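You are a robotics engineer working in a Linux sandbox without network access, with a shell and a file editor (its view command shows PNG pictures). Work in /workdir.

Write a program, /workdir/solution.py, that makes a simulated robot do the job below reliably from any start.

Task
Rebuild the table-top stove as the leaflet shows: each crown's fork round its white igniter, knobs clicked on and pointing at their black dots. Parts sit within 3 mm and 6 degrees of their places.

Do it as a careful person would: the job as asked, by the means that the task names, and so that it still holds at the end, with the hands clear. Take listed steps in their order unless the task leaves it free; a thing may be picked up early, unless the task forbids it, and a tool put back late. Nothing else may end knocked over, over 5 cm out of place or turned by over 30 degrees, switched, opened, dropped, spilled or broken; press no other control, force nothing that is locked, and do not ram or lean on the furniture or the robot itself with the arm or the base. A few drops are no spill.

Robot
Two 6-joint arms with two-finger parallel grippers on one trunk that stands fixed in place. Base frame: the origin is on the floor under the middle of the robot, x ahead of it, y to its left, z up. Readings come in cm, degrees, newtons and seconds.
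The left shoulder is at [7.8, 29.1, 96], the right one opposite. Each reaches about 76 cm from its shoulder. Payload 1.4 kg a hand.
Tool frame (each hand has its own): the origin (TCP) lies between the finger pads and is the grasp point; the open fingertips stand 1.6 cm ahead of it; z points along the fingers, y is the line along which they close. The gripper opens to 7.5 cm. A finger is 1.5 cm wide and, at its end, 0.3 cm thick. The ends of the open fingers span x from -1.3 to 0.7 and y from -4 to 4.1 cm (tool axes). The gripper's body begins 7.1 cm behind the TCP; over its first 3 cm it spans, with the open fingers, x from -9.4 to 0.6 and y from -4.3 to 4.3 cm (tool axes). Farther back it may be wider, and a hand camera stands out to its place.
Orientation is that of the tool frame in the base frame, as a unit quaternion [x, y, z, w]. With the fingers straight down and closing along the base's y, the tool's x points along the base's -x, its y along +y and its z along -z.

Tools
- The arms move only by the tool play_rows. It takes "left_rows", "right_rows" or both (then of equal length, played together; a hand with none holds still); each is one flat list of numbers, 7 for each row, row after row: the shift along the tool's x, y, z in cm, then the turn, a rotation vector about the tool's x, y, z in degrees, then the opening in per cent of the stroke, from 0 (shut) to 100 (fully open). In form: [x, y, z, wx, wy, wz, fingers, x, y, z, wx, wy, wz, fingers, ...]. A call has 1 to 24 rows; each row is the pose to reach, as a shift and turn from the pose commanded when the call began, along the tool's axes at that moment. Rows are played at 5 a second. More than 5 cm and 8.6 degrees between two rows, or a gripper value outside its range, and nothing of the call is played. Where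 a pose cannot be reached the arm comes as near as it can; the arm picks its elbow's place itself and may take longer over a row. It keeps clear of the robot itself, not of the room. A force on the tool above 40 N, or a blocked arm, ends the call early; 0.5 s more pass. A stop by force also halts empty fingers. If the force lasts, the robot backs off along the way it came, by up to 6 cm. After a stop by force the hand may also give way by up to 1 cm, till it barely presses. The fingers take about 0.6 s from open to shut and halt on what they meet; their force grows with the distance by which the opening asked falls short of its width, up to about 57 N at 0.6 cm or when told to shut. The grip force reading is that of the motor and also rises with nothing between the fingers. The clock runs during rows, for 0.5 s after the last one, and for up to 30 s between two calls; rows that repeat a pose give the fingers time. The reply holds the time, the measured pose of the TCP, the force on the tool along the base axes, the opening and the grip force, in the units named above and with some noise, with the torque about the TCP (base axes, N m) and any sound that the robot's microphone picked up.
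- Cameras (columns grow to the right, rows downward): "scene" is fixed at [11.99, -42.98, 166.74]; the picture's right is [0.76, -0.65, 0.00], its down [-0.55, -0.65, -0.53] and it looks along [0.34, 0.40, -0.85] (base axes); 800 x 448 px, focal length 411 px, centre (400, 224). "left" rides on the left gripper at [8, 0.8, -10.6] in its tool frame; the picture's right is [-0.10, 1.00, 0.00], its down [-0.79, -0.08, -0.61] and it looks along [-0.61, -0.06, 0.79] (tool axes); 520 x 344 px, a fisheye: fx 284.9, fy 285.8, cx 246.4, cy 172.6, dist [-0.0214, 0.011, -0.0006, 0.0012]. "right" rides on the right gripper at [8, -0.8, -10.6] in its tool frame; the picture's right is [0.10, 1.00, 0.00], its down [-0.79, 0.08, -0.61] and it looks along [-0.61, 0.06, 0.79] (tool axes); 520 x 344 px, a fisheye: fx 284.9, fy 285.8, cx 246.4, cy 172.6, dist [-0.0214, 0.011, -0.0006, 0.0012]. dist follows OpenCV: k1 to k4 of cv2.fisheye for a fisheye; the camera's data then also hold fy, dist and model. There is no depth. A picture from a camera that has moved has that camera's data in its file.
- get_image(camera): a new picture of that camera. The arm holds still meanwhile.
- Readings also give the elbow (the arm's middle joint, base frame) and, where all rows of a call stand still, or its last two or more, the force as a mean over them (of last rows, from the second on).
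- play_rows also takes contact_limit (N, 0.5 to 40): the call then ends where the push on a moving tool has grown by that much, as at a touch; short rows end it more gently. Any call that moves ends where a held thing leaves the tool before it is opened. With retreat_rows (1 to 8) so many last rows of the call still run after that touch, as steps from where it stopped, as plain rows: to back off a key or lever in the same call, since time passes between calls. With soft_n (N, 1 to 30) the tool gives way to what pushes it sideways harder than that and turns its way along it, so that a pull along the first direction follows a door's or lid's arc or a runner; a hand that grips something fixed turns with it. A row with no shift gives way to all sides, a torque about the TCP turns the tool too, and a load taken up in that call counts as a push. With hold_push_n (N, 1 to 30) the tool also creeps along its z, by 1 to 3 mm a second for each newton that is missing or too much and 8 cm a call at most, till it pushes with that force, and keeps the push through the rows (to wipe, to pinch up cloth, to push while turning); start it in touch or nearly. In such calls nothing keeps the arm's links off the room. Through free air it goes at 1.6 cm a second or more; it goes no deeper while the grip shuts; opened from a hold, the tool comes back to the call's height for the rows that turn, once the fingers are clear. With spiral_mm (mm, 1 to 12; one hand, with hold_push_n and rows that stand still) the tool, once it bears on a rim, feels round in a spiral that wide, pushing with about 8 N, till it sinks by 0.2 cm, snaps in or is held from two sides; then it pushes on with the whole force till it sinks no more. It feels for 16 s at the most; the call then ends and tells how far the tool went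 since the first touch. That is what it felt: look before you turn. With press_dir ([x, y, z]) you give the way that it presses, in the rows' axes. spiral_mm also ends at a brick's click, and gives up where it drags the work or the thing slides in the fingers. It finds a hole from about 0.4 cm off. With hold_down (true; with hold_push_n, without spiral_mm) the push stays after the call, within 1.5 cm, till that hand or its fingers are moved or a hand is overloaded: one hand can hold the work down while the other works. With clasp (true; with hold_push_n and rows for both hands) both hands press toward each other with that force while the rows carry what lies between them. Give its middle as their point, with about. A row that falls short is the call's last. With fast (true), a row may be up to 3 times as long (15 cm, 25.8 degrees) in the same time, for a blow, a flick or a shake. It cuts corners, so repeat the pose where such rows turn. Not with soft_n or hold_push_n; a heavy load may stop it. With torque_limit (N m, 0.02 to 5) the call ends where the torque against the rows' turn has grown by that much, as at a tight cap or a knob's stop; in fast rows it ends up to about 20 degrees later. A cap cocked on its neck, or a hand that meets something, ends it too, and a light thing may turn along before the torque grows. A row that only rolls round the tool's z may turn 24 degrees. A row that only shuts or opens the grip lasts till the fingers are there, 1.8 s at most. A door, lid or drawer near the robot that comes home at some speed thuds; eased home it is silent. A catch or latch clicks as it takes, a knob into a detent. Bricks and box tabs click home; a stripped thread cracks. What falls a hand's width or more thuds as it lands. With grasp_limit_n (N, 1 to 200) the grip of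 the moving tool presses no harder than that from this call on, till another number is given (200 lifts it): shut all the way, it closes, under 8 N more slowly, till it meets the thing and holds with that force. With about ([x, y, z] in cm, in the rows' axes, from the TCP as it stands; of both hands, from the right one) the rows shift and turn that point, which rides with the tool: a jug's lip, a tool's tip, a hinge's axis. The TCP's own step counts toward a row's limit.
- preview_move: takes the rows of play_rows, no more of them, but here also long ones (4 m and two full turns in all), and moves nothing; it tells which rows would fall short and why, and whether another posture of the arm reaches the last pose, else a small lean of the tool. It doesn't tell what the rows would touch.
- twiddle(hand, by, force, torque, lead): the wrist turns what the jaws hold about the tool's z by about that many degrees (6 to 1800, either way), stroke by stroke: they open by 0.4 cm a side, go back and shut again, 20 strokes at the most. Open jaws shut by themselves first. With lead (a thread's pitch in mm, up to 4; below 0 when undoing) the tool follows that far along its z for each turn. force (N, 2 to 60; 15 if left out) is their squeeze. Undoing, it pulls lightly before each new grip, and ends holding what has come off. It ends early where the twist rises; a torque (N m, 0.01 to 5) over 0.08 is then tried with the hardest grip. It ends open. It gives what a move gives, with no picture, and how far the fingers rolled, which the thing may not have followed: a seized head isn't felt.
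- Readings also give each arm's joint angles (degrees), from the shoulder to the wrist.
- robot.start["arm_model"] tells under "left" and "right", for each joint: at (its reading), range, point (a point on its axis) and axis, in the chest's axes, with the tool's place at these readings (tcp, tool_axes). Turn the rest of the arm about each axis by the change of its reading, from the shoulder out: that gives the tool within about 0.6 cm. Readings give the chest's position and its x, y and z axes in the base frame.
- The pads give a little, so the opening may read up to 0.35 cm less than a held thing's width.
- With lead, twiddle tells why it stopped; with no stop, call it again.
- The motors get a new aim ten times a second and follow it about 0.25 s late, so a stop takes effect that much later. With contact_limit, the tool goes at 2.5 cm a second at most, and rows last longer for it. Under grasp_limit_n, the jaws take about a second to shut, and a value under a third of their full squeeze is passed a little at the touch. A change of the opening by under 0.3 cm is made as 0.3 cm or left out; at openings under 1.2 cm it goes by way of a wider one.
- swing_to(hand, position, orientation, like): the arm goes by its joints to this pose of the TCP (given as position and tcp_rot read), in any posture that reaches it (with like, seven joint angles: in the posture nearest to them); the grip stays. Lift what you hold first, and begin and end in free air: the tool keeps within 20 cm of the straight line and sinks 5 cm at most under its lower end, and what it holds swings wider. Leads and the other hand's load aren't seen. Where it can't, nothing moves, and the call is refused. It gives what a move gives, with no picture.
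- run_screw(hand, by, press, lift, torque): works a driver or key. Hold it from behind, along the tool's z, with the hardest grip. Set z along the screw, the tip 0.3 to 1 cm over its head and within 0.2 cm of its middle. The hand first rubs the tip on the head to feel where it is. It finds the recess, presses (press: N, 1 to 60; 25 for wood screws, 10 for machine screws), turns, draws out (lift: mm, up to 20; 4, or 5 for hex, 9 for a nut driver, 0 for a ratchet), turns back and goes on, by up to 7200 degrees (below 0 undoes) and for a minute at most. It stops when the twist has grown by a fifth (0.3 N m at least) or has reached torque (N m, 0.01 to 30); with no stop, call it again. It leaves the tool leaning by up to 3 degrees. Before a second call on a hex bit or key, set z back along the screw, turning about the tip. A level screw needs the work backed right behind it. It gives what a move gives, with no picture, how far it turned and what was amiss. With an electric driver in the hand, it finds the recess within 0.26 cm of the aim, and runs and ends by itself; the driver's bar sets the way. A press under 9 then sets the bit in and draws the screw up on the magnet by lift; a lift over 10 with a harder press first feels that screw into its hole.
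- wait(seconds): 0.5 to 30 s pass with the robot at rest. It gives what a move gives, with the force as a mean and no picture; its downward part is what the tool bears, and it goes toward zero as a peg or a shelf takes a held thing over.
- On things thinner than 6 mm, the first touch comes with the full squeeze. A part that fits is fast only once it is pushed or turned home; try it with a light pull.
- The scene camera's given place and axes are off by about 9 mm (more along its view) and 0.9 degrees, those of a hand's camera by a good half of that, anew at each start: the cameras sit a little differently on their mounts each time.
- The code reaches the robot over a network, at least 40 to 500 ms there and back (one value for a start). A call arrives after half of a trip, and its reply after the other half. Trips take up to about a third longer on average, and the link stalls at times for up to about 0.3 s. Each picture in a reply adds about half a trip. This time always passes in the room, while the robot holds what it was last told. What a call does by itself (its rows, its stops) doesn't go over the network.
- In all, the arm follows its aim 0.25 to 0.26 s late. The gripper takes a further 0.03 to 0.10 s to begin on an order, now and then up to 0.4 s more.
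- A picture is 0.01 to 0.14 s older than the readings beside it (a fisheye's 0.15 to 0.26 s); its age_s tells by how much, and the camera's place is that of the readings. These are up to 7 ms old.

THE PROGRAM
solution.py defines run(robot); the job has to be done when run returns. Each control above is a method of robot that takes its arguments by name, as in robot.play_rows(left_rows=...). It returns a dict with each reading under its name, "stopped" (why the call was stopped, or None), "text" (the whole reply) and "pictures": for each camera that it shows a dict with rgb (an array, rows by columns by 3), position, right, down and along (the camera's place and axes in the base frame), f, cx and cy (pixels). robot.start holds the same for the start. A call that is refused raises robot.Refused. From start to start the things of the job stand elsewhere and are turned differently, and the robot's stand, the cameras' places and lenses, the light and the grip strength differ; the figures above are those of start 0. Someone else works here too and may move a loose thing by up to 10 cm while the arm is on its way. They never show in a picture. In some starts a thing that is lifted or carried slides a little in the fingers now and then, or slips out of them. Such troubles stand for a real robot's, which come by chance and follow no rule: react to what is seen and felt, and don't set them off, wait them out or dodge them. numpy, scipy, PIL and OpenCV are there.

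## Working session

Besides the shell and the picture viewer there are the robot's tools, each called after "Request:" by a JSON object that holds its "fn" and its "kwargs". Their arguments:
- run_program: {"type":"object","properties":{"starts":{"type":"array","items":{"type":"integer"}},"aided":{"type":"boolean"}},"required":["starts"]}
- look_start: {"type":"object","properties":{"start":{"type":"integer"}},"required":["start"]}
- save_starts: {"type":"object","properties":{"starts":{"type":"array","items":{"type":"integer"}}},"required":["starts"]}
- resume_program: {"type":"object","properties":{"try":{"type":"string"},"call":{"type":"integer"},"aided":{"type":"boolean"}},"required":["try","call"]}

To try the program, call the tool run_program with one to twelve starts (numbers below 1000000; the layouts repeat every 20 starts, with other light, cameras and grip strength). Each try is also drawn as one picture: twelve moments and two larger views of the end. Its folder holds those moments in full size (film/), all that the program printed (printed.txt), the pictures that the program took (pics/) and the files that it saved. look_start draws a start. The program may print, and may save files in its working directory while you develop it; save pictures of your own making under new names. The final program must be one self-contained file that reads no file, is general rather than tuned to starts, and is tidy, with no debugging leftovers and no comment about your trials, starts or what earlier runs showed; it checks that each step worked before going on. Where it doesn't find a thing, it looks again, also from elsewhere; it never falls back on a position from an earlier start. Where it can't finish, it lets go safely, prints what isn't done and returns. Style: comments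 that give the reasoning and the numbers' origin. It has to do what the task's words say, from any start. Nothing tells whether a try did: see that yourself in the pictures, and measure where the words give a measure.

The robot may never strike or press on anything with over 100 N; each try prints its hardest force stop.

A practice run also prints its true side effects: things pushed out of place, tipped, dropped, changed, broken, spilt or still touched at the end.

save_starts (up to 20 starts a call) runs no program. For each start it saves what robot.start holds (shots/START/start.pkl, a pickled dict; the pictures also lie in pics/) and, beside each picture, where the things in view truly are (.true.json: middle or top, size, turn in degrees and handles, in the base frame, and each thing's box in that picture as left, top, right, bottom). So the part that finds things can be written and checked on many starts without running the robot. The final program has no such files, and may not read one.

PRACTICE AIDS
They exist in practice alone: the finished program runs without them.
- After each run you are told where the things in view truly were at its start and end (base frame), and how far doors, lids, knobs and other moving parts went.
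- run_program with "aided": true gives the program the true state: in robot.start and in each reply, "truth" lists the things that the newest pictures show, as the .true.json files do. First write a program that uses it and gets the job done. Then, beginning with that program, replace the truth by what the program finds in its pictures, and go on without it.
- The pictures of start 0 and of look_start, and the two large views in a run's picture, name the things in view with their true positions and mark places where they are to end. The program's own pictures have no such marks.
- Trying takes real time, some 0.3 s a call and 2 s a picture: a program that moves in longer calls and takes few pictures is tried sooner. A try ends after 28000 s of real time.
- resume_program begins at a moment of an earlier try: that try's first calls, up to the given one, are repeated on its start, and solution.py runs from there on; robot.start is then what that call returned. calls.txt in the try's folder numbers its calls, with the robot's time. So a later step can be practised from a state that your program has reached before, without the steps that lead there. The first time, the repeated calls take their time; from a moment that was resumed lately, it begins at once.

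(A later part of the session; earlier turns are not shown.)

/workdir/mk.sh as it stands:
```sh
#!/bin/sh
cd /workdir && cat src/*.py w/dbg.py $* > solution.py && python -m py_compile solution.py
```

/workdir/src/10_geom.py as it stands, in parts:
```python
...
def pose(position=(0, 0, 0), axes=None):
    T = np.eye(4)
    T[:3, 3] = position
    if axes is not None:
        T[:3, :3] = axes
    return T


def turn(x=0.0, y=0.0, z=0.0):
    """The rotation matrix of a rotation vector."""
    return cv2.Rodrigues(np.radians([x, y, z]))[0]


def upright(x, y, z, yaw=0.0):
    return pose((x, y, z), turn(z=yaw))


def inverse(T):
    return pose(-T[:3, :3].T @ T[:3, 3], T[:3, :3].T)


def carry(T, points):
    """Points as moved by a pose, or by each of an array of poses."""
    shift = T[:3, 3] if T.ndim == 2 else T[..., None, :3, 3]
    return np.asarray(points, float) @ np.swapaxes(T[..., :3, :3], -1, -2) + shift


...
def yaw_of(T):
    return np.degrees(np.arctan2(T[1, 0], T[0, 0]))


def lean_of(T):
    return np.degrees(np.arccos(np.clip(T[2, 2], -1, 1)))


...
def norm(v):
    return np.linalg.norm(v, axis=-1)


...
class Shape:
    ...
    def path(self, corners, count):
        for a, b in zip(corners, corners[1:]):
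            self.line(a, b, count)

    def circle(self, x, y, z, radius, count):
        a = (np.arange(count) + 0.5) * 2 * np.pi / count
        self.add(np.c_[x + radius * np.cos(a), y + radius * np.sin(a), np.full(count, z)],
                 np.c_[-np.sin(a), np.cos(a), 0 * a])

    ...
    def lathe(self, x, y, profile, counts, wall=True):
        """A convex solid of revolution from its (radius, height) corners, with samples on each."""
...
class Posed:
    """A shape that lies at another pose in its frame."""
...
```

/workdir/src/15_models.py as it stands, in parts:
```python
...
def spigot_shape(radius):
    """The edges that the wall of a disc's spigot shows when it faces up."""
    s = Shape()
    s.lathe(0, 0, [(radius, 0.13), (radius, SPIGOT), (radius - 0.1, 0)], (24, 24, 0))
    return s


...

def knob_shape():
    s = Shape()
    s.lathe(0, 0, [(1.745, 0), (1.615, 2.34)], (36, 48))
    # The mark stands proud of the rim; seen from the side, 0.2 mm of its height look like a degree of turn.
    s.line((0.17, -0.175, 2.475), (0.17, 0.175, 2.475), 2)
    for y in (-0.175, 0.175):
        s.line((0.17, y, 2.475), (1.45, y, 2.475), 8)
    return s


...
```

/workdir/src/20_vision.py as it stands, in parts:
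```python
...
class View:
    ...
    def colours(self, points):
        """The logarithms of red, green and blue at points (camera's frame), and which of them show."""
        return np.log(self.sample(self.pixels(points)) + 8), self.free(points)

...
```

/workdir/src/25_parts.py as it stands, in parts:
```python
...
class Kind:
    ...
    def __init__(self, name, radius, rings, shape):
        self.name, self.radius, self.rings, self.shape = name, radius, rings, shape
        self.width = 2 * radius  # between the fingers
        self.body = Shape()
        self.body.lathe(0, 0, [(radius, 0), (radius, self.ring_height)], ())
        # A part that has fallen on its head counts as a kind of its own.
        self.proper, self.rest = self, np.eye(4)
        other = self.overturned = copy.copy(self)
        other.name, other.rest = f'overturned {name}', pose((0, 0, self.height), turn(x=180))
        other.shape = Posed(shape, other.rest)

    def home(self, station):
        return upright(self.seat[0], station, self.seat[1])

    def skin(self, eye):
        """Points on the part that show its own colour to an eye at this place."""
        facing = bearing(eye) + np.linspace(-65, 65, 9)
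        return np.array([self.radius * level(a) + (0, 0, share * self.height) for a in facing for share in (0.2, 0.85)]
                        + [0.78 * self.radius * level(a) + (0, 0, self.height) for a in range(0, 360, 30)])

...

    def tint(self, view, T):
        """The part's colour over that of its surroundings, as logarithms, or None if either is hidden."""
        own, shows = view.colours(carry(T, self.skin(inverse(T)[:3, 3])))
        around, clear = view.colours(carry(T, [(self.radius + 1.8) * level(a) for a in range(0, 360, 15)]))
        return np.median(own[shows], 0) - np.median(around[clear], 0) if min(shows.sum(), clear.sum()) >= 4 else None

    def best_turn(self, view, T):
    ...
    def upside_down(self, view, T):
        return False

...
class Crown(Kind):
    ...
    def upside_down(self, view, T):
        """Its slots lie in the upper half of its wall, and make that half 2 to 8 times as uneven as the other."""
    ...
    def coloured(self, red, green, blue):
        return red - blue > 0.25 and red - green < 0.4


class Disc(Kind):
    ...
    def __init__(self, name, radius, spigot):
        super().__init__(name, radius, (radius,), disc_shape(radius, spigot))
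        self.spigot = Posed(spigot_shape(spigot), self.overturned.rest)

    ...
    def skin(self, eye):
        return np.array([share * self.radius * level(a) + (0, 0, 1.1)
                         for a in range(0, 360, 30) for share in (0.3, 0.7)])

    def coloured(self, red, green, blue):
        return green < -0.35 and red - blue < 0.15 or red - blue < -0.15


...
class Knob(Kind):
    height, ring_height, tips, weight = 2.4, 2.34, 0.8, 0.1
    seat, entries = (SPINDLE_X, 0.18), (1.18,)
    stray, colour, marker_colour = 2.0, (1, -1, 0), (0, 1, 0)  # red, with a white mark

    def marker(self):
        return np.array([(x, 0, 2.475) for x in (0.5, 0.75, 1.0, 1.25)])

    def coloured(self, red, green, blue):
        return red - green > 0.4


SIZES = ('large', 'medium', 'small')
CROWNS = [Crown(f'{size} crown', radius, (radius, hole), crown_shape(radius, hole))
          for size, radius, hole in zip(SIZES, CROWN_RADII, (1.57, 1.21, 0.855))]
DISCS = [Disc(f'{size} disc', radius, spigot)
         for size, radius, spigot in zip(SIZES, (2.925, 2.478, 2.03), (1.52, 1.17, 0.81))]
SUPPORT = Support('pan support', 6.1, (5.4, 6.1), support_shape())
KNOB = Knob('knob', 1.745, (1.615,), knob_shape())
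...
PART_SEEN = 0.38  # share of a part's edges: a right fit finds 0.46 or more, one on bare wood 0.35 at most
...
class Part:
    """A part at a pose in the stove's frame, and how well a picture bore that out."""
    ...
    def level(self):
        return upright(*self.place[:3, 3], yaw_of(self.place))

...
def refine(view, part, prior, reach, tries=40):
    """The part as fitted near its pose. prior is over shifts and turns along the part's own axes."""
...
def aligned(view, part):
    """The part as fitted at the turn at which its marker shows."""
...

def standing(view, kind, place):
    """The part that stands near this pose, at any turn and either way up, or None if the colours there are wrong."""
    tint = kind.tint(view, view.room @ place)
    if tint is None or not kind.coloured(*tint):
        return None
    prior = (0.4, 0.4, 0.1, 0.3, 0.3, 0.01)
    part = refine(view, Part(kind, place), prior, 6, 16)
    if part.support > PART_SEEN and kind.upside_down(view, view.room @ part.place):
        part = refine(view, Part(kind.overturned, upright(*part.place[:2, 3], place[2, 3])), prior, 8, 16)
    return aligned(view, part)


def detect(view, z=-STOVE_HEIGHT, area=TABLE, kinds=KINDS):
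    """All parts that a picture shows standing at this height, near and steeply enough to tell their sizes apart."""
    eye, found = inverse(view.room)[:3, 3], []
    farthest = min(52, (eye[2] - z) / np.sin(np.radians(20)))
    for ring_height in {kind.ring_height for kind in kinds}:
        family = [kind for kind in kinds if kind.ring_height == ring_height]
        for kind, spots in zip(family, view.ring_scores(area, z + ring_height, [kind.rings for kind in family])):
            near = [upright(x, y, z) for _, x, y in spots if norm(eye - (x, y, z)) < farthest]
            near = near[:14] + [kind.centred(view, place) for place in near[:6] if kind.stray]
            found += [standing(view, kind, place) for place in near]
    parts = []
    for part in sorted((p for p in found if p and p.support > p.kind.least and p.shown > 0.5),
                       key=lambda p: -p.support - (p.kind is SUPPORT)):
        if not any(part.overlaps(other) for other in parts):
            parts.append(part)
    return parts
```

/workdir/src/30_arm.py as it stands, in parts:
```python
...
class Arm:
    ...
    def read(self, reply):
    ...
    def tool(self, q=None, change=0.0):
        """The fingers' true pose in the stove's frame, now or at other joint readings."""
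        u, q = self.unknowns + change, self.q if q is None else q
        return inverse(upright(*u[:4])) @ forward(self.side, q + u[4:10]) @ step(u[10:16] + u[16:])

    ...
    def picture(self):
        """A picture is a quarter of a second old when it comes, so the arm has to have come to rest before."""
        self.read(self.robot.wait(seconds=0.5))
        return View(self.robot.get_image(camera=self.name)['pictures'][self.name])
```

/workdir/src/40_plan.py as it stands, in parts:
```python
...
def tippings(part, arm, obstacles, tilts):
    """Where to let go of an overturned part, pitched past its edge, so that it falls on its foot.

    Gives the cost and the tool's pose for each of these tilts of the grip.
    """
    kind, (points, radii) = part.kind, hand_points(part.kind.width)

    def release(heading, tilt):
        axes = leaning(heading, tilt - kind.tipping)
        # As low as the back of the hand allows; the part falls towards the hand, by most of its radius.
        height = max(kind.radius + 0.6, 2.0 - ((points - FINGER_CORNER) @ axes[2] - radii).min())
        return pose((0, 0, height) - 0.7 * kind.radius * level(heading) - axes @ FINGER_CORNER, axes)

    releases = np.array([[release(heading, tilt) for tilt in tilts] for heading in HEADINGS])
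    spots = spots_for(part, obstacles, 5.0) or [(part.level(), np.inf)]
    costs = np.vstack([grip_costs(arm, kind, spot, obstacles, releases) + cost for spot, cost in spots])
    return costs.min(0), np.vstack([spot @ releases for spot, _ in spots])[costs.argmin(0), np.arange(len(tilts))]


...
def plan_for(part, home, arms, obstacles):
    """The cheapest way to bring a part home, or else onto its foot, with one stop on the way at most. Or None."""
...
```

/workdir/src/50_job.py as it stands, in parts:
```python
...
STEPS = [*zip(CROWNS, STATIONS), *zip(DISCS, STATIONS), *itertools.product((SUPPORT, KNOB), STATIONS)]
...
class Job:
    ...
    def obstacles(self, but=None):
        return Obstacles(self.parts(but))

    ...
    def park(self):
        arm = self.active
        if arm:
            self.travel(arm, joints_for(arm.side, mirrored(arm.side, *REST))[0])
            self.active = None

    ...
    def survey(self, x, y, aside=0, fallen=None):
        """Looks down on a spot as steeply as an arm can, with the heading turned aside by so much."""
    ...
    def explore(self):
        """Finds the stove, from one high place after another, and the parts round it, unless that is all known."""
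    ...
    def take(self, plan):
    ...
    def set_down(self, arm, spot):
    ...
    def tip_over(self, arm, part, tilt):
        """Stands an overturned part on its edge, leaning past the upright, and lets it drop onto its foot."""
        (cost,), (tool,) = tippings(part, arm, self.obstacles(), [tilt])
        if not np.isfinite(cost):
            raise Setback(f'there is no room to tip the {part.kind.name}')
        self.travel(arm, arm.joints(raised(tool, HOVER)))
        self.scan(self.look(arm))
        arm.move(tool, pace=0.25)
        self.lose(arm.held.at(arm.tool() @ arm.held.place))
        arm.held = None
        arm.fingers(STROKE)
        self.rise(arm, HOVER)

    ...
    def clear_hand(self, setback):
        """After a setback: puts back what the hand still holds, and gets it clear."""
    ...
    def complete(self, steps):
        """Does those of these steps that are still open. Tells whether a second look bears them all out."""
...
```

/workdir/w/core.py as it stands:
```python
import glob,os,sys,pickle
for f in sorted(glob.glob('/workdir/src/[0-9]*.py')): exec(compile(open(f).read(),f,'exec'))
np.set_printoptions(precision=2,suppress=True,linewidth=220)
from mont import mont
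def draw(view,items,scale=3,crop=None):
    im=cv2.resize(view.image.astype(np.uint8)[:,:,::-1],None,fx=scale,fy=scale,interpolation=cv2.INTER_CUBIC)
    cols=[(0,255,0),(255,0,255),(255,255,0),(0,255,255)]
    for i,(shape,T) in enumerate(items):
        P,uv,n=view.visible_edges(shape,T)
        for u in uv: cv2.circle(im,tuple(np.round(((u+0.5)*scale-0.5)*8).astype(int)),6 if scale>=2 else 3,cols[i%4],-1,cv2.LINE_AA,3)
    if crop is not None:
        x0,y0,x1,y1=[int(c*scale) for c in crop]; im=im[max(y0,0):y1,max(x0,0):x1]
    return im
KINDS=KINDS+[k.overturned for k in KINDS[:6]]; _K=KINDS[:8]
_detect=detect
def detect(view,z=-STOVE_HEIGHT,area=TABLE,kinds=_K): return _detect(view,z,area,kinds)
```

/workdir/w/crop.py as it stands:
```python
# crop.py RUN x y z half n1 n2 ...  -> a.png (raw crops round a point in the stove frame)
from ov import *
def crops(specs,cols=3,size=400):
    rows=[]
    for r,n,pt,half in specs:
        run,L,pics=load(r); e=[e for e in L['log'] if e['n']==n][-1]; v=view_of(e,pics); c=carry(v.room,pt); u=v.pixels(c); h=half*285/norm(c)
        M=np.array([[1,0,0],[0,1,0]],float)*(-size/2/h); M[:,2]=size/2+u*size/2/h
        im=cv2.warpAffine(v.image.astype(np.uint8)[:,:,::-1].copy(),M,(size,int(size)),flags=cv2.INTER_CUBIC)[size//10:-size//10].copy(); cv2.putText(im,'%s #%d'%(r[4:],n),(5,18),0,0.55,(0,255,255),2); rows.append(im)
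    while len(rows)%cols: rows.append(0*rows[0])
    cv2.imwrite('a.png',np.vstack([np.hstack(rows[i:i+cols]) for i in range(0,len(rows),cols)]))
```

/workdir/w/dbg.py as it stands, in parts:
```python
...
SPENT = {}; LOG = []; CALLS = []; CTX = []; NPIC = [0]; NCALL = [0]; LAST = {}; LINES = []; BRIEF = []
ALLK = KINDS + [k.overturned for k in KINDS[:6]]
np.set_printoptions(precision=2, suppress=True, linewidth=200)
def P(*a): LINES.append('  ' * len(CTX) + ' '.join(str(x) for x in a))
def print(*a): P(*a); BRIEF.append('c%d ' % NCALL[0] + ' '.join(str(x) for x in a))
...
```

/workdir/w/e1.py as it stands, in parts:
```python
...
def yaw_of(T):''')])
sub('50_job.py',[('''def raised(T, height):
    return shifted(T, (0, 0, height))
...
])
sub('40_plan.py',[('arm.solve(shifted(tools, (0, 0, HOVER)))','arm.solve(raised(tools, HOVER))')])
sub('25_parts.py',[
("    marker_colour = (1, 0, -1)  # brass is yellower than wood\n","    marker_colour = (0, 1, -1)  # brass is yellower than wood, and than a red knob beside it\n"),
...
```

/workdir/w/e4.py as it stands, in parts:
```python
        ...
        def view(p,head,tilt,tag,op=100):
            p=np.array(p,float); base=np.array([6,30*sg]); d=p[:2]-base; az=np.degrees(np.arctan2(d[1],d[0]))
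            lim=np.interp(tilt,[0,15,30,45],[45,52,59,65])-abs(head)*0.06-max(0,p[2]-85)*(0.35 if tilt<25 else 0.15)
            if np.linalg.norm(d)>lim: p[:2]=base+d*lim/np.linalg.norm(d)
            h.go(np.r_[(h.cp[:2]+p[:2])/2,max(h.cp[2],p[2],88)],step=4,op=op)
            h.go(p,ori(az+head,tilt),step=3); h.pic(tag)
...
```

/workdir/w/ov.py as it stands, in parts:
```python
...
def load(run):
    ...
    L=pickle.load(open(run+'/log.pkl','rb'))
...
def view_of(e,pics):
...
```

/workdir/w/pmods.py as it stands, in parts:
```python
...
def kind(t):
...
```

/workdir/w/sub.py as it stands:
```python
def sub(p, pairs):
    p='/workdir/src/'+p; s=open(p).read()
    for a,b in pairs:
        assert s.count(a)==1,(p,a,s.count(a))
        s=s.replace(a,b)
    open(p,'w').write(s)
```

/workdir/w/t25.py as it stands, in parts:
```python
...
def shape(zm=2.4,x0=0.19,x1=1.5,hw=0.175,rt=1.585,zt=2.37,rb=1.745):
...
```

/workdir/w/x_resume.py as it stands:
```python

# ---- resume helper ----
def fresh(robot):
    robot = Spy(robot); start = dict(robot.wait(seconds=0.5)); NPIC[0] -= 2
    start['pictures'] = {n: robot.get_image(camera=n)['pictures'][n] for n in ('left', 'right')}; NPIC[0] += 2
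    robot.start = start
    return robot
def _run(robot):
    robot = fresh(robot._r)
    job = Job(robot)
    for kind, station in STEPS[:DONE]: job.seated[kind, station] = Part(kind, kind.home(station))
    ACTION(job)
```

View /workdir/w/a.png

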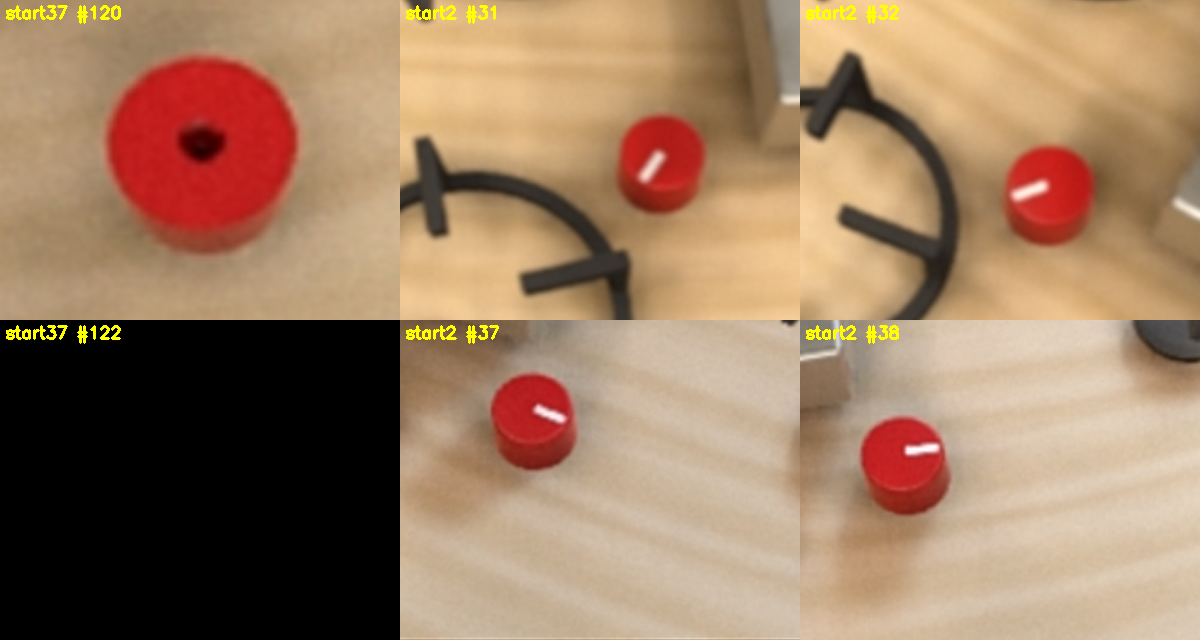

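```bash
cd /workdir/w && cat > x7.py <<'EOF'

def knobs(): return [(np.round(t['centre'], 1).tolist(), t['tilt']) for t in LAST['truth'] if 'knob' in t['name']]
_fingers = Arm.fingers
def fingers(arm, width):
    if CTX[-1:] == ['tip_over']:
        arm.picture(); P('BEFORE', knobs(), 'tilt', 180 - lean_of(arm.tool()), arm.tool()[:3, 3])
    _fingers(arm, width)
Arm.fingers = fingers
def _run(robot):
    job = Job(robot); job.explore(); kind = KNOB
    for angle in (80, 90, 100, 75, 115, 125):
        for _ in range(3):
            try:
                kind.tipping = angle
                fake = copy.copy(kind); fake.proper = None
                plans = [(plan_for(Part(fake, p.place), kind.home(0), job.arms, job.obstacles(p)), p) for p in job.loose if p.kind is kind]
                plans = [x for x in plans if x[0]]
                if not plans: print('no plan', angle); break
                plan, p = min(plans, key=lambda x: x[0].cost); plan.part = p
                job.take(plan)
                if not plan.final: job.set_down(plan.arm, plan.target); continue
                job.tip_over(plan.arm, p, plan.tilt); xy = job.last_seen[kind]
                job.survey(*xy); P('MESSED', angle, xy, knobs()); job.survey(*xy, 35); job.survey(*xy, -35); P('LATER', knobs())
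                break
            except Setback as s: job.clear_hand(s)
    job.park()
EOF
cd .. && ./mk.sh w/x7.py
```

```text
(no output)
```

Request:
{"fn": "run_program", "kwargs": {"starts": [2], "aided": true}}

```text
start 2: the program ran to its end; ended at 194 s after 117 calls; force stops 0; side effects: none; picture: runs/030_start2/film.png
truly, at the start (base frame, cm): table-top stove middle [56.6, 5.3, 77.4], turned -91.0 degrees; large burner crown middle [40.2, 17.3, 74.8], turned 0.0 degrees; large burner disc middle [52.7, -32.9, 74.6], turned -106.0 degrees; pan support middle [60.6, 37.3, 76.1], turned 130.0 degrees; small burner crown middle [35.9, 0.5, 74.8], turned -89.0 degrees; small burner disc middle [46.6, -23.0, 74.6], turned -58.0 degrees; pan support middle [67.1, -28.1, 76.1], turned -117.0 degrees; medium burner crown middle [40.0, 8.0, 74.8], turned 82.0 degrees; medium burner disc middle [43.7, -33.1, 74.6], turned 161.0 degrees; pan support middle [40.9, 39.0, 76.1], turned -129.0 degrees; red stove knob middle [33.3, 26.7, 75.2], turned -79.0 degrees; red stove knob middle [39.4, -9.8, 75.2], turned 62.0 degrees; red stove knob middle [39.6, -22.8, 75.2], turned -18.0 degrees
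truly, at the end (base frame, cm): table-top stove middle [56.6, 5.3, 77.4], turned -91.0 degrees; large burner crown middle [40.2, 17.3, 74.8], turned 0.0 degrees; large burner disc middle [52.7, -32.9, 74.6], turned -106.0 degrees; pan support middle [60.6, 37.3, 76.1], turned 130.0 degrees; small burner crown middle [35.9, 0.5, 74.8], turned -89.0 degrees; small burner disc middle [46.6, -23.0, 74.6], turned -58.0 degrees; pan support middle [67.1, -28.1, 76.1], turned -117.0 degrees; medium burner crown middle [40.0, 8.0, 74.8], turned 82.0 degrees; medium burner disc middle [43.7, -33.1, 74.6], turned 161.0 degrees; pan support middle [40.9, 39.0, 76.1], turned -129.0 degrees; red stove knob middle [40.9, -21.2, 75.2], turned -91.0 degrees; red stove knob middle [36.1, -18.2, 75.2], turned 17.0 degrees; red stove knob middle [43.5, -15.3, 75.7], turned -24.0 degrees
c116 no plan 75 | c116 no plan 115 | c116 no plan 125
calls 117 pics 32 robot time 194.3 real 210
```

```bash
cd /workdir/w && sed -n '/TAKE/,$p' ../runs/030_start2/log.txt | grep "TAKE\|BEFORE\|MESSED\|LATER\|#" | cut -c1-170
```

```text
TAKE knob right [-16.68 -28.39  -4.74] tilt 44 head 26 cost 4.2 final c31
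  #11 c35 fix 0.52/683 d0.15
  #12 c38 fix 0.62/449 d0.09
  BEFORE [([33.3, 26.7, 75.2], 0), ([39.4, -9.8, 75.2], 0), ([39.1, -17.9, 76.6], 79)] tilt 35.66507293613466 [-16.54 -24.14  -1.06]
  #15 c52 fix 0.63/412 d0.14
MESSED 80 [-18.27 -22.7 ] [([33.3, 26.7, 75.2], 0), ([39.4, -9.8, 75.2], 0), ([40.6, -17.1, 75.7], 97)]
  #16 c55 fix 0.70/718 d0.10
  #17 c58 fix 0.62/280 d0.04
LATER [([33.3, 26.7, 75.2], 0), ([39.4, -9.8, 75.2], 0), ([40.6, -17.1, 75.7], 97)]
TAKE knob right [-17.04 -15.32  -4.75] tilt 48 head 60 cost 5.6 final c58
  #18 c61 fix 0.56/727 d0.18
  #19 c64 fix 0.59/239 d0.08
  #20 c70 fix 0.57/145 d0.08
  BEFORE [([33.3, 26.7, 75.2], 0), ([38.9, -17.1, 78.8], 94), ([40.6, -16.6, 75.9], 82)] tilt 45.958869904646605 [-17.19 -23.69   0.57]
  #23 c84 fix 0.66/434 d0.15
MESSED 90 [-17.73 -21.53] [([33.3, 26.7, 75.2], 0), ([36.5, -18.1, 75.2], 180), ([42.0, -15.9, 75.7], 97)]
  #24 c87 fix 0.71/697 d0.07
  #25 c90 fix 0.63/326 d0.06
LATER [([33.3, 26.7, 75.2], 0), ([36.5, -18.1, 75.2], 180), ([42.0, -15.9, 75.7], 97)]
TAKE knob right [-23.49  21.16  -4.8 ] tilt 48 head 84 cost 10.1 final c90
  #26 c93 fix NO 0.77/10 d0.44 marks 0.68/479 d0.53
  #27 c96 fix NO 0.81/3 d0.44 marks 0.70/338 d0.11
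  BEFORE [([39.4, -17.8, 78.4], 100), ([36.5, -18.1, 75.2], 180), ([42.0, -15.9, 75.7], 97)] tilt 51.6472351176225 [-16.68 -24.51   0.41]
  #30 c110 fix 0.68/515 d0.09
MESSED 100 [-17.4  -22.19] [([40.9, -21.2, 75.2], 180), ([36.1, -18.2, 75.2], 180), ([43.5, -15.3, 75.7], 97)]
  #31 c113 fix 0.71/697 d0.08
  #32 c116 fix 0.65/363 d0.07
LATER [([40.9, -21.2, 75.2], 180), ([36.1, -18.2, 75.2], 180), ([43.5, -15.3, 75.7], 97)]
```

```bash
cd /workdir/w && python -c "
from crop import *
r='030_start2'
crops([(r,15,(-15.7,-22.7,-3.5),4),(r,16,(-15.7,-22.7,-3.5),4),(r,17,(-15.7,-22.7,-3.5),4),(r,30,(-16,-23.5,-3.5),8),(r,31,(-16,-23.5,-3.5),8),(r,32,(-16,-23.5,-3.5),8)])"
```

```text
(no output)
```

View /workdir/w/a.png

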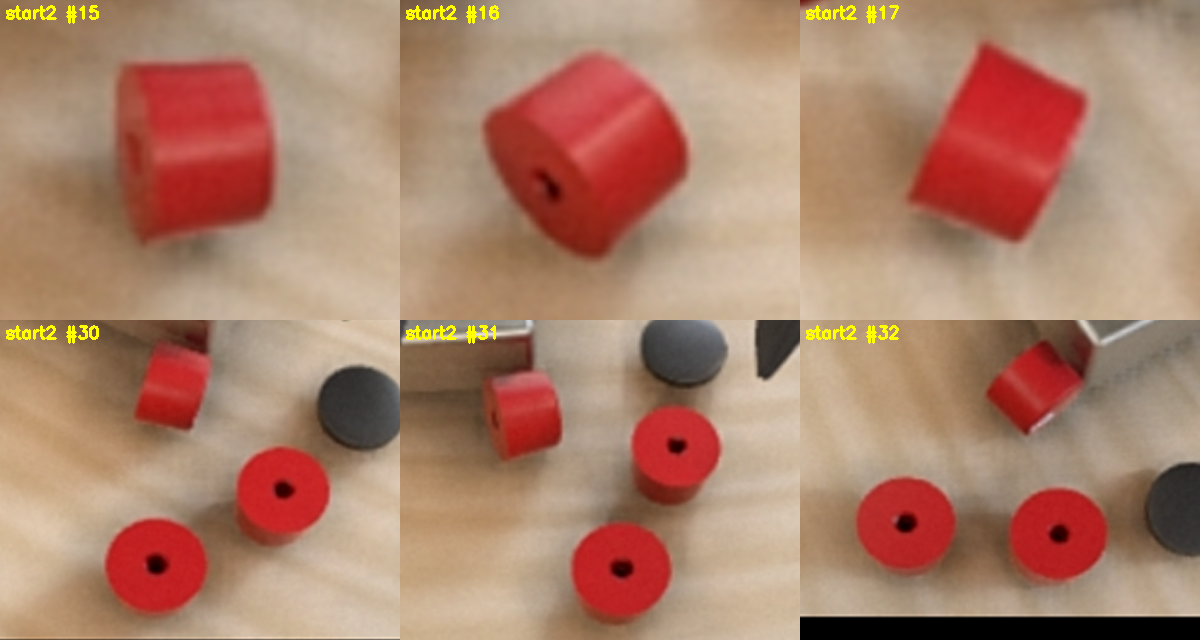

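```bash
cd /workdir/w && cat > e2.py <<'EOF'
from sub import sub
sub('15_models.py',[('''def knob_shape():
    s = Shape()
    s.lathe(0, 0, [(1.745, 0), (1.615, 2.34)], (36, 48))
    # The mark''','''def blank_knob_shape():
    s = Shape()
    s.lathe(0, 0, [(1.745, 0), (1.615, 2.34)], (36, 48))
    s.circle(0, 0, 0, 0.38, 10)
    return s


def knob_shape():
    s = blank_knob_shape()
    # The mark''')])
sub('25_parts.py',[('''        # A part that has fallen on its head counts as a kind of its own.
        self.proper, self.rest = self, np.eye(4)
        other = self.overturned = copy.copy(self)
        other.name, other.rest = f'overturned {name}', pose((0, 0, self.height), turn(x=180))
        other.shape = Posed(shape, other.rest)
''','''        self.proper = self
        self.overturned = self.fallen('overturned', Posed(shape, pose((0, 0, self.height), turn(x=180))))

    def fallen(self, how, shape, **figures):
        """A part that has fallen over counts as a kind of its own."""
        other = copy.copy(self)
        vars(other).update(figures, name=f'{how} {self.name}', shape=shape)
        return other
'''),
("Posed(spigot_shape(spigot), self.overturned.rest)","Posed(spigot_shape(spigot), self.overturned.shape.T)"),
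('''    stray, colour, marker_colour = 2.0, (1, -1, 0), (0, 1, 0)  # red, with a white mark

''','''    stray, colour, marker_colour = 2.0, (1, -1, 0), (0, 1, 0)  # red, with a white mark
    tipping = 85  # it can rest on its side, so it is turned over by a quarter at a time

    def __init__(self, *figures):
        super().__init__(*figures)
        self.overturned.period, self.overturned.least = 0, 0.7
        # On its side it rests on its taper, with its top towards -x.
        self.lying = self.fallen('lying', Posed(blank_knob_shape(), pose((1.17, 0, 1.75), turn(y=-96))),
                                 height=3.5, least=0.7)

    def grip_cost(self, heading):
        # A lying knob is taken along its axis; tipped from the wrong end, it lands on its head.
        return {0: 0.0, 180: 3.0}.get(heading, np.inf) if self.height > Knob.height else 0.0

'''),
('''    return aligned(view, part)


def detect''','''    part = aligned(view, part)
    if kind is KNOB and not (part.turn_seen and part.support > kind.least):
        guesses = [Part(kind.lying, place @ upright(0, 0, 0, yaw)) for yaw in range(0, 360, 30)]
        others = [refine(view, guess, (0.6, 0.6, 0.1, 0.3, 1.5, 10), 16, 24)
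                  for guess in (Part(kind.overturned, place), *guesses)]
        other = max(others, key=lambda other: other.support)
        part = other if other.support > max(part.support + 0.1, other.kind.least) else part
    return part


def detect'''),
])
EOF
python e2.py && sed -i 's/^KINDS=KINDS+\[k.overturned for k in KINDS\[:6\]\];/KINDS=KINDS+[k.overturned for k in KINDS[:6]]+[KNOB.overturned,KNOB.lying];/' core.py && sed -i 's/^ALLK = KINDS + \[k.overturned for k in KINDS\[:6\]\]/ALLK = KINDS + [k.overturned for k in KINDS[:6]] + [KNOB.overturned, KNOB.lying]/' dbg.py && cat > t80.py <<'EOF'
from ov import *
import time
def truth_knobs(e):
    st=[t for t in e['truth'] if t['name']=='table-top stove'][0]; B=inverse(upright(*st['centre'][:2],78.75,st['yaw']+90))
    return [(carry(B,t['centre']),t['tilt']) for t in e['truth'] if 'knob' in t['name']]
if __name__=='__main__':
  for r,ns in (('030_start2',(15,16,17,18,23,24,25,30,31,32)),('029_start37',(120,))):
    run,L,pics=load(r)
    for n in ns:
        e=[e for e in L['log'] if e['n']==n][-1]; e2=dict(e); e2['things']=[t for t in e['things'] if t[1][2,3]>-2]; v=view_of(e2,pics); t0=time.time()
        f=detect(v,kinds=[KNOB])
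        print(n,'%.1fs'%(time.time()-t0),[(p.kind.name[:2],*p.place[:2,3].round(1).tolist(),round(yaw_of(p.place)),round(float(p.support),2)) for p in f],'T',[(*c[:2].round(1).tolist(),t) for c,t in truth_knobs(e) if t>5])
EOF
python t80.py
```

```text
15 0.3s [('kn', -17.0, -15.2, 153, 0.87), ('ly', -15.7, -22.5, 128, 0.76)] T [(-15.6, -22.7, 97)]
16 0.3s [('kn', -17.0, -15.2, 153, 0.85), ('ly', -15.7, -22.5, 128, 0.82)] T [(-15.6, -22.7, 97)]
17 0.2s [('ly', -15.7, -22.5, 129, 0.88), ('kn', -17.0, -15.3, 150, 0.86)] T [(-15.6, -22.7, 97)]
18 0.4s [('kn', -17.1, -15.3, 153, 0.83)] T [(-15.6, -22.7, 97)]
23 0.3s [('ov', -19.8, -23.7, 0, 0.78)] T [(-19.7, -23.7, 180), (-14.2, -21.5, 97)]
24 0.3s [('ly', -14.2, -21.3, 116, 0.82), ('ov', -19.7, -23.6, 0, 0.8)] T [(-19.7, -23.7, 180), (-14.2, -21.5, 97)]
25 0.3s [('ly', -14.3, -21.3, 117, 0.89), ('ov', -19.8, -23.7, 0, 0.73)] T [(-19.7, -23.7, 180), (-14.2, -21.5, 97)]
30 0.5s [('ov', -15.4, -26.6, 0, 0.82), ('ov', -20.1, -23.7, 0, 0.74)] T [(-15.2, -26.8, 180), (-20.1, -23.9, 180), (-12.7, -20.8, 97)]
31 0.6s [('ov', -15.3, -26.5, 0, 0.85), ('ov', -20.1, -23.6, 0, 0.82), ('ly', -12.8, -20.6, 104, 0.73)] T [(-15.2, -26.8, 180), (-20.1, -23.9, 180), (-12.7, -20.8, 97)]
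32 0.5s [('ov', -15.4, -26.7, 0, 0.76), ('ov', -20.1, -23.8, 0, 0.7)] T [(-15.2, -26.8, 180), (-20.1, -23.9, 180), (-12.7, -20.8, 97)]
120 0.4s [('ov', -17.5, 16.0, 0, 0.82)] T [(-17.5, 15.9, 180)]
```

```bash
cd /workdir/w && cat > t81.py <<'EOF'
from t80 import *
KNOB.lying.least=KNOB.overturned.least=0.5
out=[]
for r in sorted(glob.glob('/workdir/runs/%s*'%sys.argv[1])):
    r=os.path.basename(r); run,L,pics=load(r)
    for e in L['log']:
        if 'found' not in e or 'home' in e or not e['truth']: continue
        e2=dict(e); e2['things']=[t for t in e['things'] if t[1][2,3]>-2]; v=view_of(e2,pics)
        for p in detect(v,kinds=[KNOB]):
            if p.kind is KNOB: out.append(None); continue
            T=truth_knobs(e); c,t=min(T,key=lambda x:norm(x[0][:2]-p.place[:2,3])) if T else (np.zeros(3)+99,0)
            out.append((r[2:],e['n'],p.kind.name[:2],round(float(p.support),2),round(float(p.shown),2),round(p.distance),round(float(norm(c[:2]-p.place[:2,3])),1),t))
print(len(out)); print(*[o for o in out if o],sep='\n')
EOF
(python t81.py 029 > o1.txt & python t81.py 023 > o2.txt; wait); python t81.py 030; cat o1.txt o2.txt
```

```text
35
('0_start2', 15, 'ly', 0.76, 1.0, 29, 0.2, 97)
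('0_start2', 15, 'ov', 0.7, 1.0, 53, 0.2, 0)
('0_start2', 16, 'ly', 0.82, 1.0, 30, 0.2, 97)
('0_start2', 17, 'ly', 0.88, 1.0, 29, 0.2, 97)
('0_start2', 23, 'ov', 0.78, 1.0, 28, 0.1, 180)
('0_start2', 23, 'ly', 0.59, 1.0, 52, 1.6, 0)
('0_start2', 24, 'ly', 0.82, 1.0, 30, 0.2, 97)
('0_start2', 24, 'ov', 0.8, 1.0, 28, 0.1, 180)
('0_start2', 25, 'ly', 0.89, 1.0, 30, 0.1, 97)
('0_start2', 25, 'ov', 0.73, 1.0, 28, 0.1, 180)
('0_start2', 30, 'ov', 0.82, 1.0, 30, 0.2, 180)
('0_start2', 30, 'ov', 0.74, 1.0, 28, 0.2, 180)
('0_start2', 31, 'ov', 0.85, 1.0, 30, 0.2, 180)
('0_start2', 31, 'ov', 0.82, 1.0, 28, 0.2, 180)
('0_start2', 31, 'ly', 0.73, 0.96, 31, 0.2, 97)
('0_start2', 32, 'ov', 0.76, 1.0, 28, 0.1, 180)
('0_start2', 32, 'ov', 0.7, 1.0, 28, 0.1, 180)
('0_start2', 32, 'ly', 0.7, 0.96, 31, 0.2, 97)
412
('9_start21', 24, 'ly', 0.51, 1.0, 31, 4.0, 0)
('9_start21', 72, 'ly', 0.51, 1.0, 25, 3.9, 0)
('9_start21', 111, 'ov', 0.55, 1.0, 14, 0.4, 0)
('9_start26', 11, 'ly', 0.52, 1.0, 26, 4.8, 0)
('9_start27', 24, 'ly', 0.56, 0.87, 28, 2.3, 0)
('9_start27', 31, 'ly', 0.54, 1.0, 28, 3.7, 0)
('9_start27', 55, 'ov', 0.59, 1.0, 23, 0.8, 0)
('9_start29', 11, 'ly', 0.52, 1.0, 38, 4.0, 0)
('9_start29', 90, 'ov', 0.58, 1.0, 13, 0.8, 0)
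('9_start32', 2, 'ly', 0.65, 0.64, 42, 1.0, 0)
('9_start35', 28, 'ly', 0.65, 0.51, 29, 1.9, 0)
('9_start37', 32, 'ly', 0.53, 0.85, 33, 3.5, 0)
('9_start37', 109, 'ly', 0.5, 1.0, 45, 4.2, 0)
('9_start37', 120, 'ov', 0.82, 1.0, 29, 0.0, 180)
('9_start37', 143, 'ov', 0.88, 1.0, 44, 0.1, 180)
('9_start37', 152, 'ov', 0.82, 1.0, 28, 0.0, 180)
('9_start37', 153, 'ov', 0.82, 1.0, 36, 0.1, 180)
('9_start37', 154, 'ov', 0.84, 1.0, 30, 0.1, 180)
('9_start37', 156, 'ov', 0.83, 1.0, 36, 0.1, 180)
('9_start37', 157, 'ov', 0.8, 0.91, 27, 0.1, 180)
('9_start37', 159, 'ov', 0.83, 1.0, 35, 0.1, 180)
('9_start37', 160, 'ov', 0.87, 1.0, 34, 0.1, 180)
('9_start37', 161, 'ov', 0.88, 1.0, 33, 0.2, 180)
('9_start37', 162, 'ov', 0.89, 1.0, 32, 0.1, 180)
('9_start37', 169, 'ov', 0.84, 1.0, 36, 0.1, 180)
('9_start39', 48, 'ly', 0.57, 0.6, 23, 1.5, 0)
433
('3_start0', 23, 'ly', 0.66, 0.51, 31, 1.2, 0)
('3_start11', 11, 'ly', 0.52, 1.0, 34, 4.3, 0)
('3_start13', 36, 'ly', 0.51, 0.79, 20, 5.7, 0)
('3_start15', 11, 'ly', 0.52, 1.0, 22, 3.4, 0)
('3_start17', 25, 'ov', 0.55, 1.0, 30, 5.3, 0)
('3_start17', 33, 'ly', 0.51, 0.81, 34, 3.0, 0)
('3_start2', 21, 'ly', 0.54, 0.74, 38, 3.2, 0)
('3_start3', 114, 'ly', 0.59, 0.66, 25, 2.5, 0)
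('3_start4', 7, 'ly', 0.61, 1.0, 51, 0.8, 0)
('3_start4', 36, 'ly', 0.5, 1.0, 13, 3.2, 0)
('3_start9', 38, 'ly', 0.6, 1.0, 24, 6.6, 0)
('3_start9', 51, 'ly', 0.52, 0.83, 14, 3.6, 0)
('3_start9', 114, 'ly', 0.51, 1.0, 21, 3.6, 0)
```

```bash
cd /workdir/w && cat > e3.py <<'EOF'
from sub import sub
s=open('/workdir/src/25_parts.py').read()
a=s.index('def standing(view, kind, place):'); b=s.index('def detect(')
open('/workdir/src/25_parts.py','w').write(s[:a]+s[b:])
sub('25_parts.py',[('''    def tint(self, view, T):
        """The part's colour over that of its surroundings, as logarithms, or None if either is hidden."""
        own, shows = view.colours(carry(T, self.skin(inverse(T)[:3, 3])))
        around, clear = view.colours(carry(T, [(self.radius + 1.8) * level(a) for a in range(0, 360, 15)]))
        return np.median(own[shows], 0) - np.median(around[clear], 0) if min(shows.sum(), clear.sum()) >= 4 else None
''','''    def tinted(self, view, T):
        """Whether the colour there, over that of the surroundings and as logarithms, is this kind's."""
        own, shows = view.colours(carry(T, self.skin(inverse(T)[:3, 3])))
        around, clear = view.colours(carry(T, [(self.radius + 1.8) * level(a) for a in range(0, 360, 15)]))
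        seen = min(shows.sum(), clear.sum()) >= 4
        return seen and self.coloured(*np.median(own[shows], 0) - np.median(around[clear], 0))

    def fitted(self, view, place):
        """The part that fits best near this pose, at any turn and either way up."""
        prior = (0.4, 0.4, 0.1, 0.3, 0.3, 0.01)
        part = refine(view, Part(self, place), prior, 6, 16)
        if part.support > PART_SEEN and self.upside_down(view, view.room @ part.place):
            part = refine(view, Part(self.overturned, upright(*part.place[:2, 3], place[2, 3])), prior, 8, 16)
        return aligned(view, part)
'''),
('''        self.overturned.period, self.overturned.least = 0, 0.7
        # On its side it rests on its taper, with its top towards -x.
        self.lying = self.fallen('lying', Posed(blank_knob_shape(), pose((1.17, 0, 1.75), turn(y=-96))),
                                 height=3.5, least=0.7)

    def grip_cost(self, heading):
        # A lying knob is taken along its axis; tipped from the wrong end, it lands on its head.
        return {0: 0.0, 180: 3.0}.get(heading, np.inf) if self.height > Knob.height else 0.0

''','''        self.overturned.period = 0
        # On its side it rests on its taper, with its top towards -x.
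        self.lying = self.fallen('lying', Posed(blank_knob_shape(), pose((1.17, 0, 1.75), turn(y=-96))))
        self.lying.height = 3.5

    def fitted(self, view, place):
        part = super().fitted(view, place)
        if part.turn_seen and part.support > self.least:
            return part
        # Without its mark it may have fallen over. A fallen one shows 0.7 of its edges or more, a false fit less.
        guesses = [Part(self.lying, place @ upright(0, 0, 0, yaw)) for yaw in range(0, 360, 30)]
        other = max((refine(view, guess, (0.6, 0.6, 0.1, 0.3, 1.5, 10), 16, 24)
                     for guess in (Part(self.overturned, place), *guesses)), key=lambda other: other.support)
        return other if other.support > max(part.support + 0.1, 0.68) else part

    def grip_cost(self, heading):
        # A lying knob is taken along its axis; tipped from the wrong end, it lands on its head.
        return {0: 0.0, 180: 3.0}.get(heading, np.inf) if self is self.proper.lying else 0.0

'''),
('''    def fallen(self, how, shape, **figures):''','''    def fallen(self, how, shape):'''),
('''        vars(other).update(figures, name=f'{how} {self.name}', shape=shape)
''','''        other.name, other.shape = f'{how} {self.name}', shape
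'''),
('''            found += [standing(view, kind, place) for place in near]
''','''            found += [kind.fitted(view, place) for place in near if kind.tinted(view, view.room @ place)]
'''),
("(p for p in found if p and p.support","(p for p in found if p.support"),
])
sub('50_job.py',[('''        """Stands an overturned part on its edge, leaning past the upright, and lets it drop onto its foot."""''','''        """Pitches a fallen part forward past its edge, and lets it drop onto its foot, or a knob onto its next side."""''')])
sub('40_plan.py',[('''    """Where to let go of an overturned part, pitched past its edge, so that it falls on its foot.''','''    """Where to let go of a fallen part, pitched past its edge, so that it falls on its other side.''')])
EOF
python e3.py && cat >> core.py <<'EOF'
def standing(view,kind,place): return kind.fitted(view,place) if kind.tinted(view,view.room@place) else None
EOF
python t80.py | tail -4 && cat > x8.py <<'EOF'
DONE = 0
_tip = Job.tip_over
def tip(job, *a):
    _tip(job, *a); job.active.picture(); P('TIPPED', [(np.round(t['centre'], 1).tolist(), t['tilt']) for t in LAST['truth'] if 'knob' in t['name']])
Job.tip_over = tip
def ACTION(job):
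    any(job.complete(STEPS[9:]) for _ in range(4))
    job.park()
EOF
cd .. && ./mk.sh w/x_resume.py w/x8.py; tail -2 runs/030_start2/calls.txt | cut -c1-100
```

```text
30 0.5s [('ov', -15.4, -26.6, 0, 0.82), ('ov', -20.1, -23.7, 0, 0.74)] T [(-15.2, -26.8, 180), (-20.1, -23.9, 180), (-12.7, -20.8, 97)]
31 0.6s [('ov', -15.3, -26.5, 0, 0.85), ('ov', -20.1, -23.6, 0, 0.82), ('ly', -12.8, -20.6, 104, 0.73)] T [(-15.2, -26.8, 180), (-20.1, -23.9, 180), (-12.7, -20.8, 97)]
32 0.5s [('ov', -15.4, -26.7, 0, 0.76), ('ov', -20.1, -23.8, 0, 0.7), ('ly', -12.8, -20.7, 105, 0.7)] T [(-15.2, -26.8, 180), (-20.1, -23.9, 180), (-12.7, -20.8, 97)]
120 0.4s [('ov', -17.5, 16.0, 0, 0.82)] T [(-17.5, 15.9, 180)]
116 190.2 s get_image
117 194.3 s play_rows
```

Request:
{"fn": "resume_program", "kwargs": {"try": "030_start2", "call": 117, "aided": true}}

```text
start 2: the program ran to its end; ended at 605 s after 255 calls; force stops 0; side effects: none; picture: runs/031_start2/film.png
truly, at the start (base frame, cm): table-top stove middle [56.6, 5.3, 77.4], turned -91.0 degrees; large burner crown middle [40.2, 17.3, 74.8], turned 0.0 degrees; large burner disc middle [52.7, -32.9, 74.6], turned -106.0 degrees; pan support middle [60.6, 37.3, 76.1], turned 130.0 degrees; small burner crown middle [35.9, 0.5, 74.8], turned -89.0 degrees; small burner disc middle [46.6, -23.0, 74.6], turned -58.0 degrees; pan support middle [67.1, -28.1, 76.1], turned -117.0 degrees; medium burner crown middle [40.0, 8.0, 74.8], turned 82.0 degrees; medium burner disc middle [43.7, -33.1, 74.6], turned 161.0 degrees; pan support middle [40.9, 39.0, 76.1], turned -129.0 degrees; red stove knob middle [33.3, 26.7, 75.2], turned -79.0 degrees; red stove knob middle [39.4, -9.8, 75.2], turned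 62.0 degrees; red stove knob middle [39.6, -22.8, 75.2], turned -18.0 degrees
truly, at the end (base frame, cm): table-top stove middle [56.6, 5.3, 77.4], turned -91.0 degrees; large burner crown middle [40.2, 17.3, 74.8], turned 0.0 degrees; large burner disc middle [52.7, -32.9, 74.6], turned -106.0 degrees; pan support middle [60.6, 37.3, 76.1], turned 130.0 degrees; small burner crown middle [35.9, 0.5, 74.8], turned -89.0 degrees; small burner disc middle [46.6, -23.0, 74.6], turned -58.0 degrees; pan support middle [67.1, -28.1, 76.1], turned -117.0 degrees; medium burner crown middle [40.0, 8.0, 74.8], turned 82.0 degrees; medium burner disc middle [43.7, -33.1, 74.6], turned 161.0 degrees; pan support middle [40.9, 39.0, 76.1], turned -129.0 degrees; red stove knob middle [49.1, 19.4, 80.2], turned -91.0 degrees; red stove knob middle [48.8, -8.6, 80.2], turned -91.0 degrees; red stove knob middle [43.5, -15.3, 75.7], turned -24.0 degrees

calls 255 pics 61 robot time 604.9 real 479
```

```bash
cd /workdir/w && grep "TAKE\|TIPPED\|Setback\|SITS\|STOP\|TIGHT\|SHORT" ../runs/031_start2/log.txt | cut -c1-170; grep "loose" ../runs/031_start2/log.txt | tail -8
```

```text
TAKE overturned knob right [-20.18 -23.86  -4.76] tilt 48 head -45 cost 7.0 final c34
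TIPPED [([40.9, -21.2, 75.2], 180), ([56.0, -23.9, 75.7], 97), ([43.5, -15.3, 75.7], 97)]
TAKE overturned knob right [-15.35 -26.65  -4.75] tilt 46 head 30 cost 5.7 final c60
TIPPED [([38.6, -22.0, 75.7], 91), ([56.0, -23.9, 75.7], 97), ([43.5, -15.3, 75.7], 97)]
TAKE lying knob right [-17.56 -27.49  -4.74] tilt 46 head -62 cost 7.0 final c85
TIPPED [([38.6, -22.2, 75.2], 0), ([56.0, -23.9, 75.7], 97), ([43.5, -15.3, 75.7], 97)]
TAKE knob left [-17.63 -27.76  -4.78] tilt 40 head -78 cost 5.7 final c109
  SITS knob 0.77 [ 0.04 -0.01  0.26 -1.05]
TAKE lying knob right [ -0.13 -29.2   -4.77] tilt 10 head -91 cost 10.6 [ -0.13 -29.2 ] c152
TAKE lying knob right [ -0.35 -29.31  -4.75] tilt 48 head 0 cost 4.4 final c176
TIPPED [([49.1, 19.4, 80.2], 0), ([55.9, -23.7, 75.2], 0), ([43.5, -15.3, 75.7], 97)]
TAKE knob right [ -0.34 -29.    -4.79] tilt 5 head 104 cost 1.9 final c201
  SITS knob 0.82 [ 0.03 -0.03  0.35  0.06]
  SITS knob 0.84 [0.02 0.   0.22 0.04]
  SITS knob 0.78 [ 0.05 -0.01  0.01 -1.63]
  loose 10 sd(-10,-28) mc(-17,3) lc(-16,12) ld(-3,-38) lk(-13,-21) sc(-20,-5) md(-12,-39) ps(11,-33) ps(-16,34) ps(4,32)
  loose 11 sd(-10,-28) mc(-17,3) lc(-16,12) ld(-3,-38) lk(-13,-21) sc(-20,-5) md(-12,-39) ps(11,-33) ps(-16,34) ps(4,32) k(-0,-29)
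  loose 11 sd(-10,-28) mc(-17,3) lc(-16,12) ld(-3,-38) lk(-13,-21) sc(-20,-5) md(-12,-39) ps(11,-33) ps(-16,34) ps(4,32) k(-0,-29)
  loose 10 sd(-10,-28) mc(-17,3) lc(-16,12) ld(-3,-38) lk(-13,-21) sc(-20,-5) md(-12,-39) ps(11,-33) ps(-16,34) ps(4,32)
  loose 10 sd(-10,-28) mc(-17,3) lc(-16,12) ld(-3,-38) lk(-13,-21) sc(-20,-5) md(-12,-39) ps(11,-33) ps(-16,34) ps(4,32)
  loose 10 sd(-10,-28) mc(-17,3) lc(-16,12) ld(-3,-38) lk(-13,-21) sc(-20,-5) md(-12,-39) ps(11,-33) ps(-16,34) ps(4,32)
    loose 10 sd(-10,-28) mc(-17,3) lc(-16,12) ld(-3,-38) lk(-13,-21) sc(-20,-5) md(-12,-39) ps(11,-33) ps(-16,34) ps(4,32)
    loose 10 sd(-10,-28) mc(-17,3) lc(-16,12) ld(-3,-38) lk(-13,-21) sc(-20,-5) md(-12,-39) ps(11,-33) ps(-16,34) ps(4,32)
```

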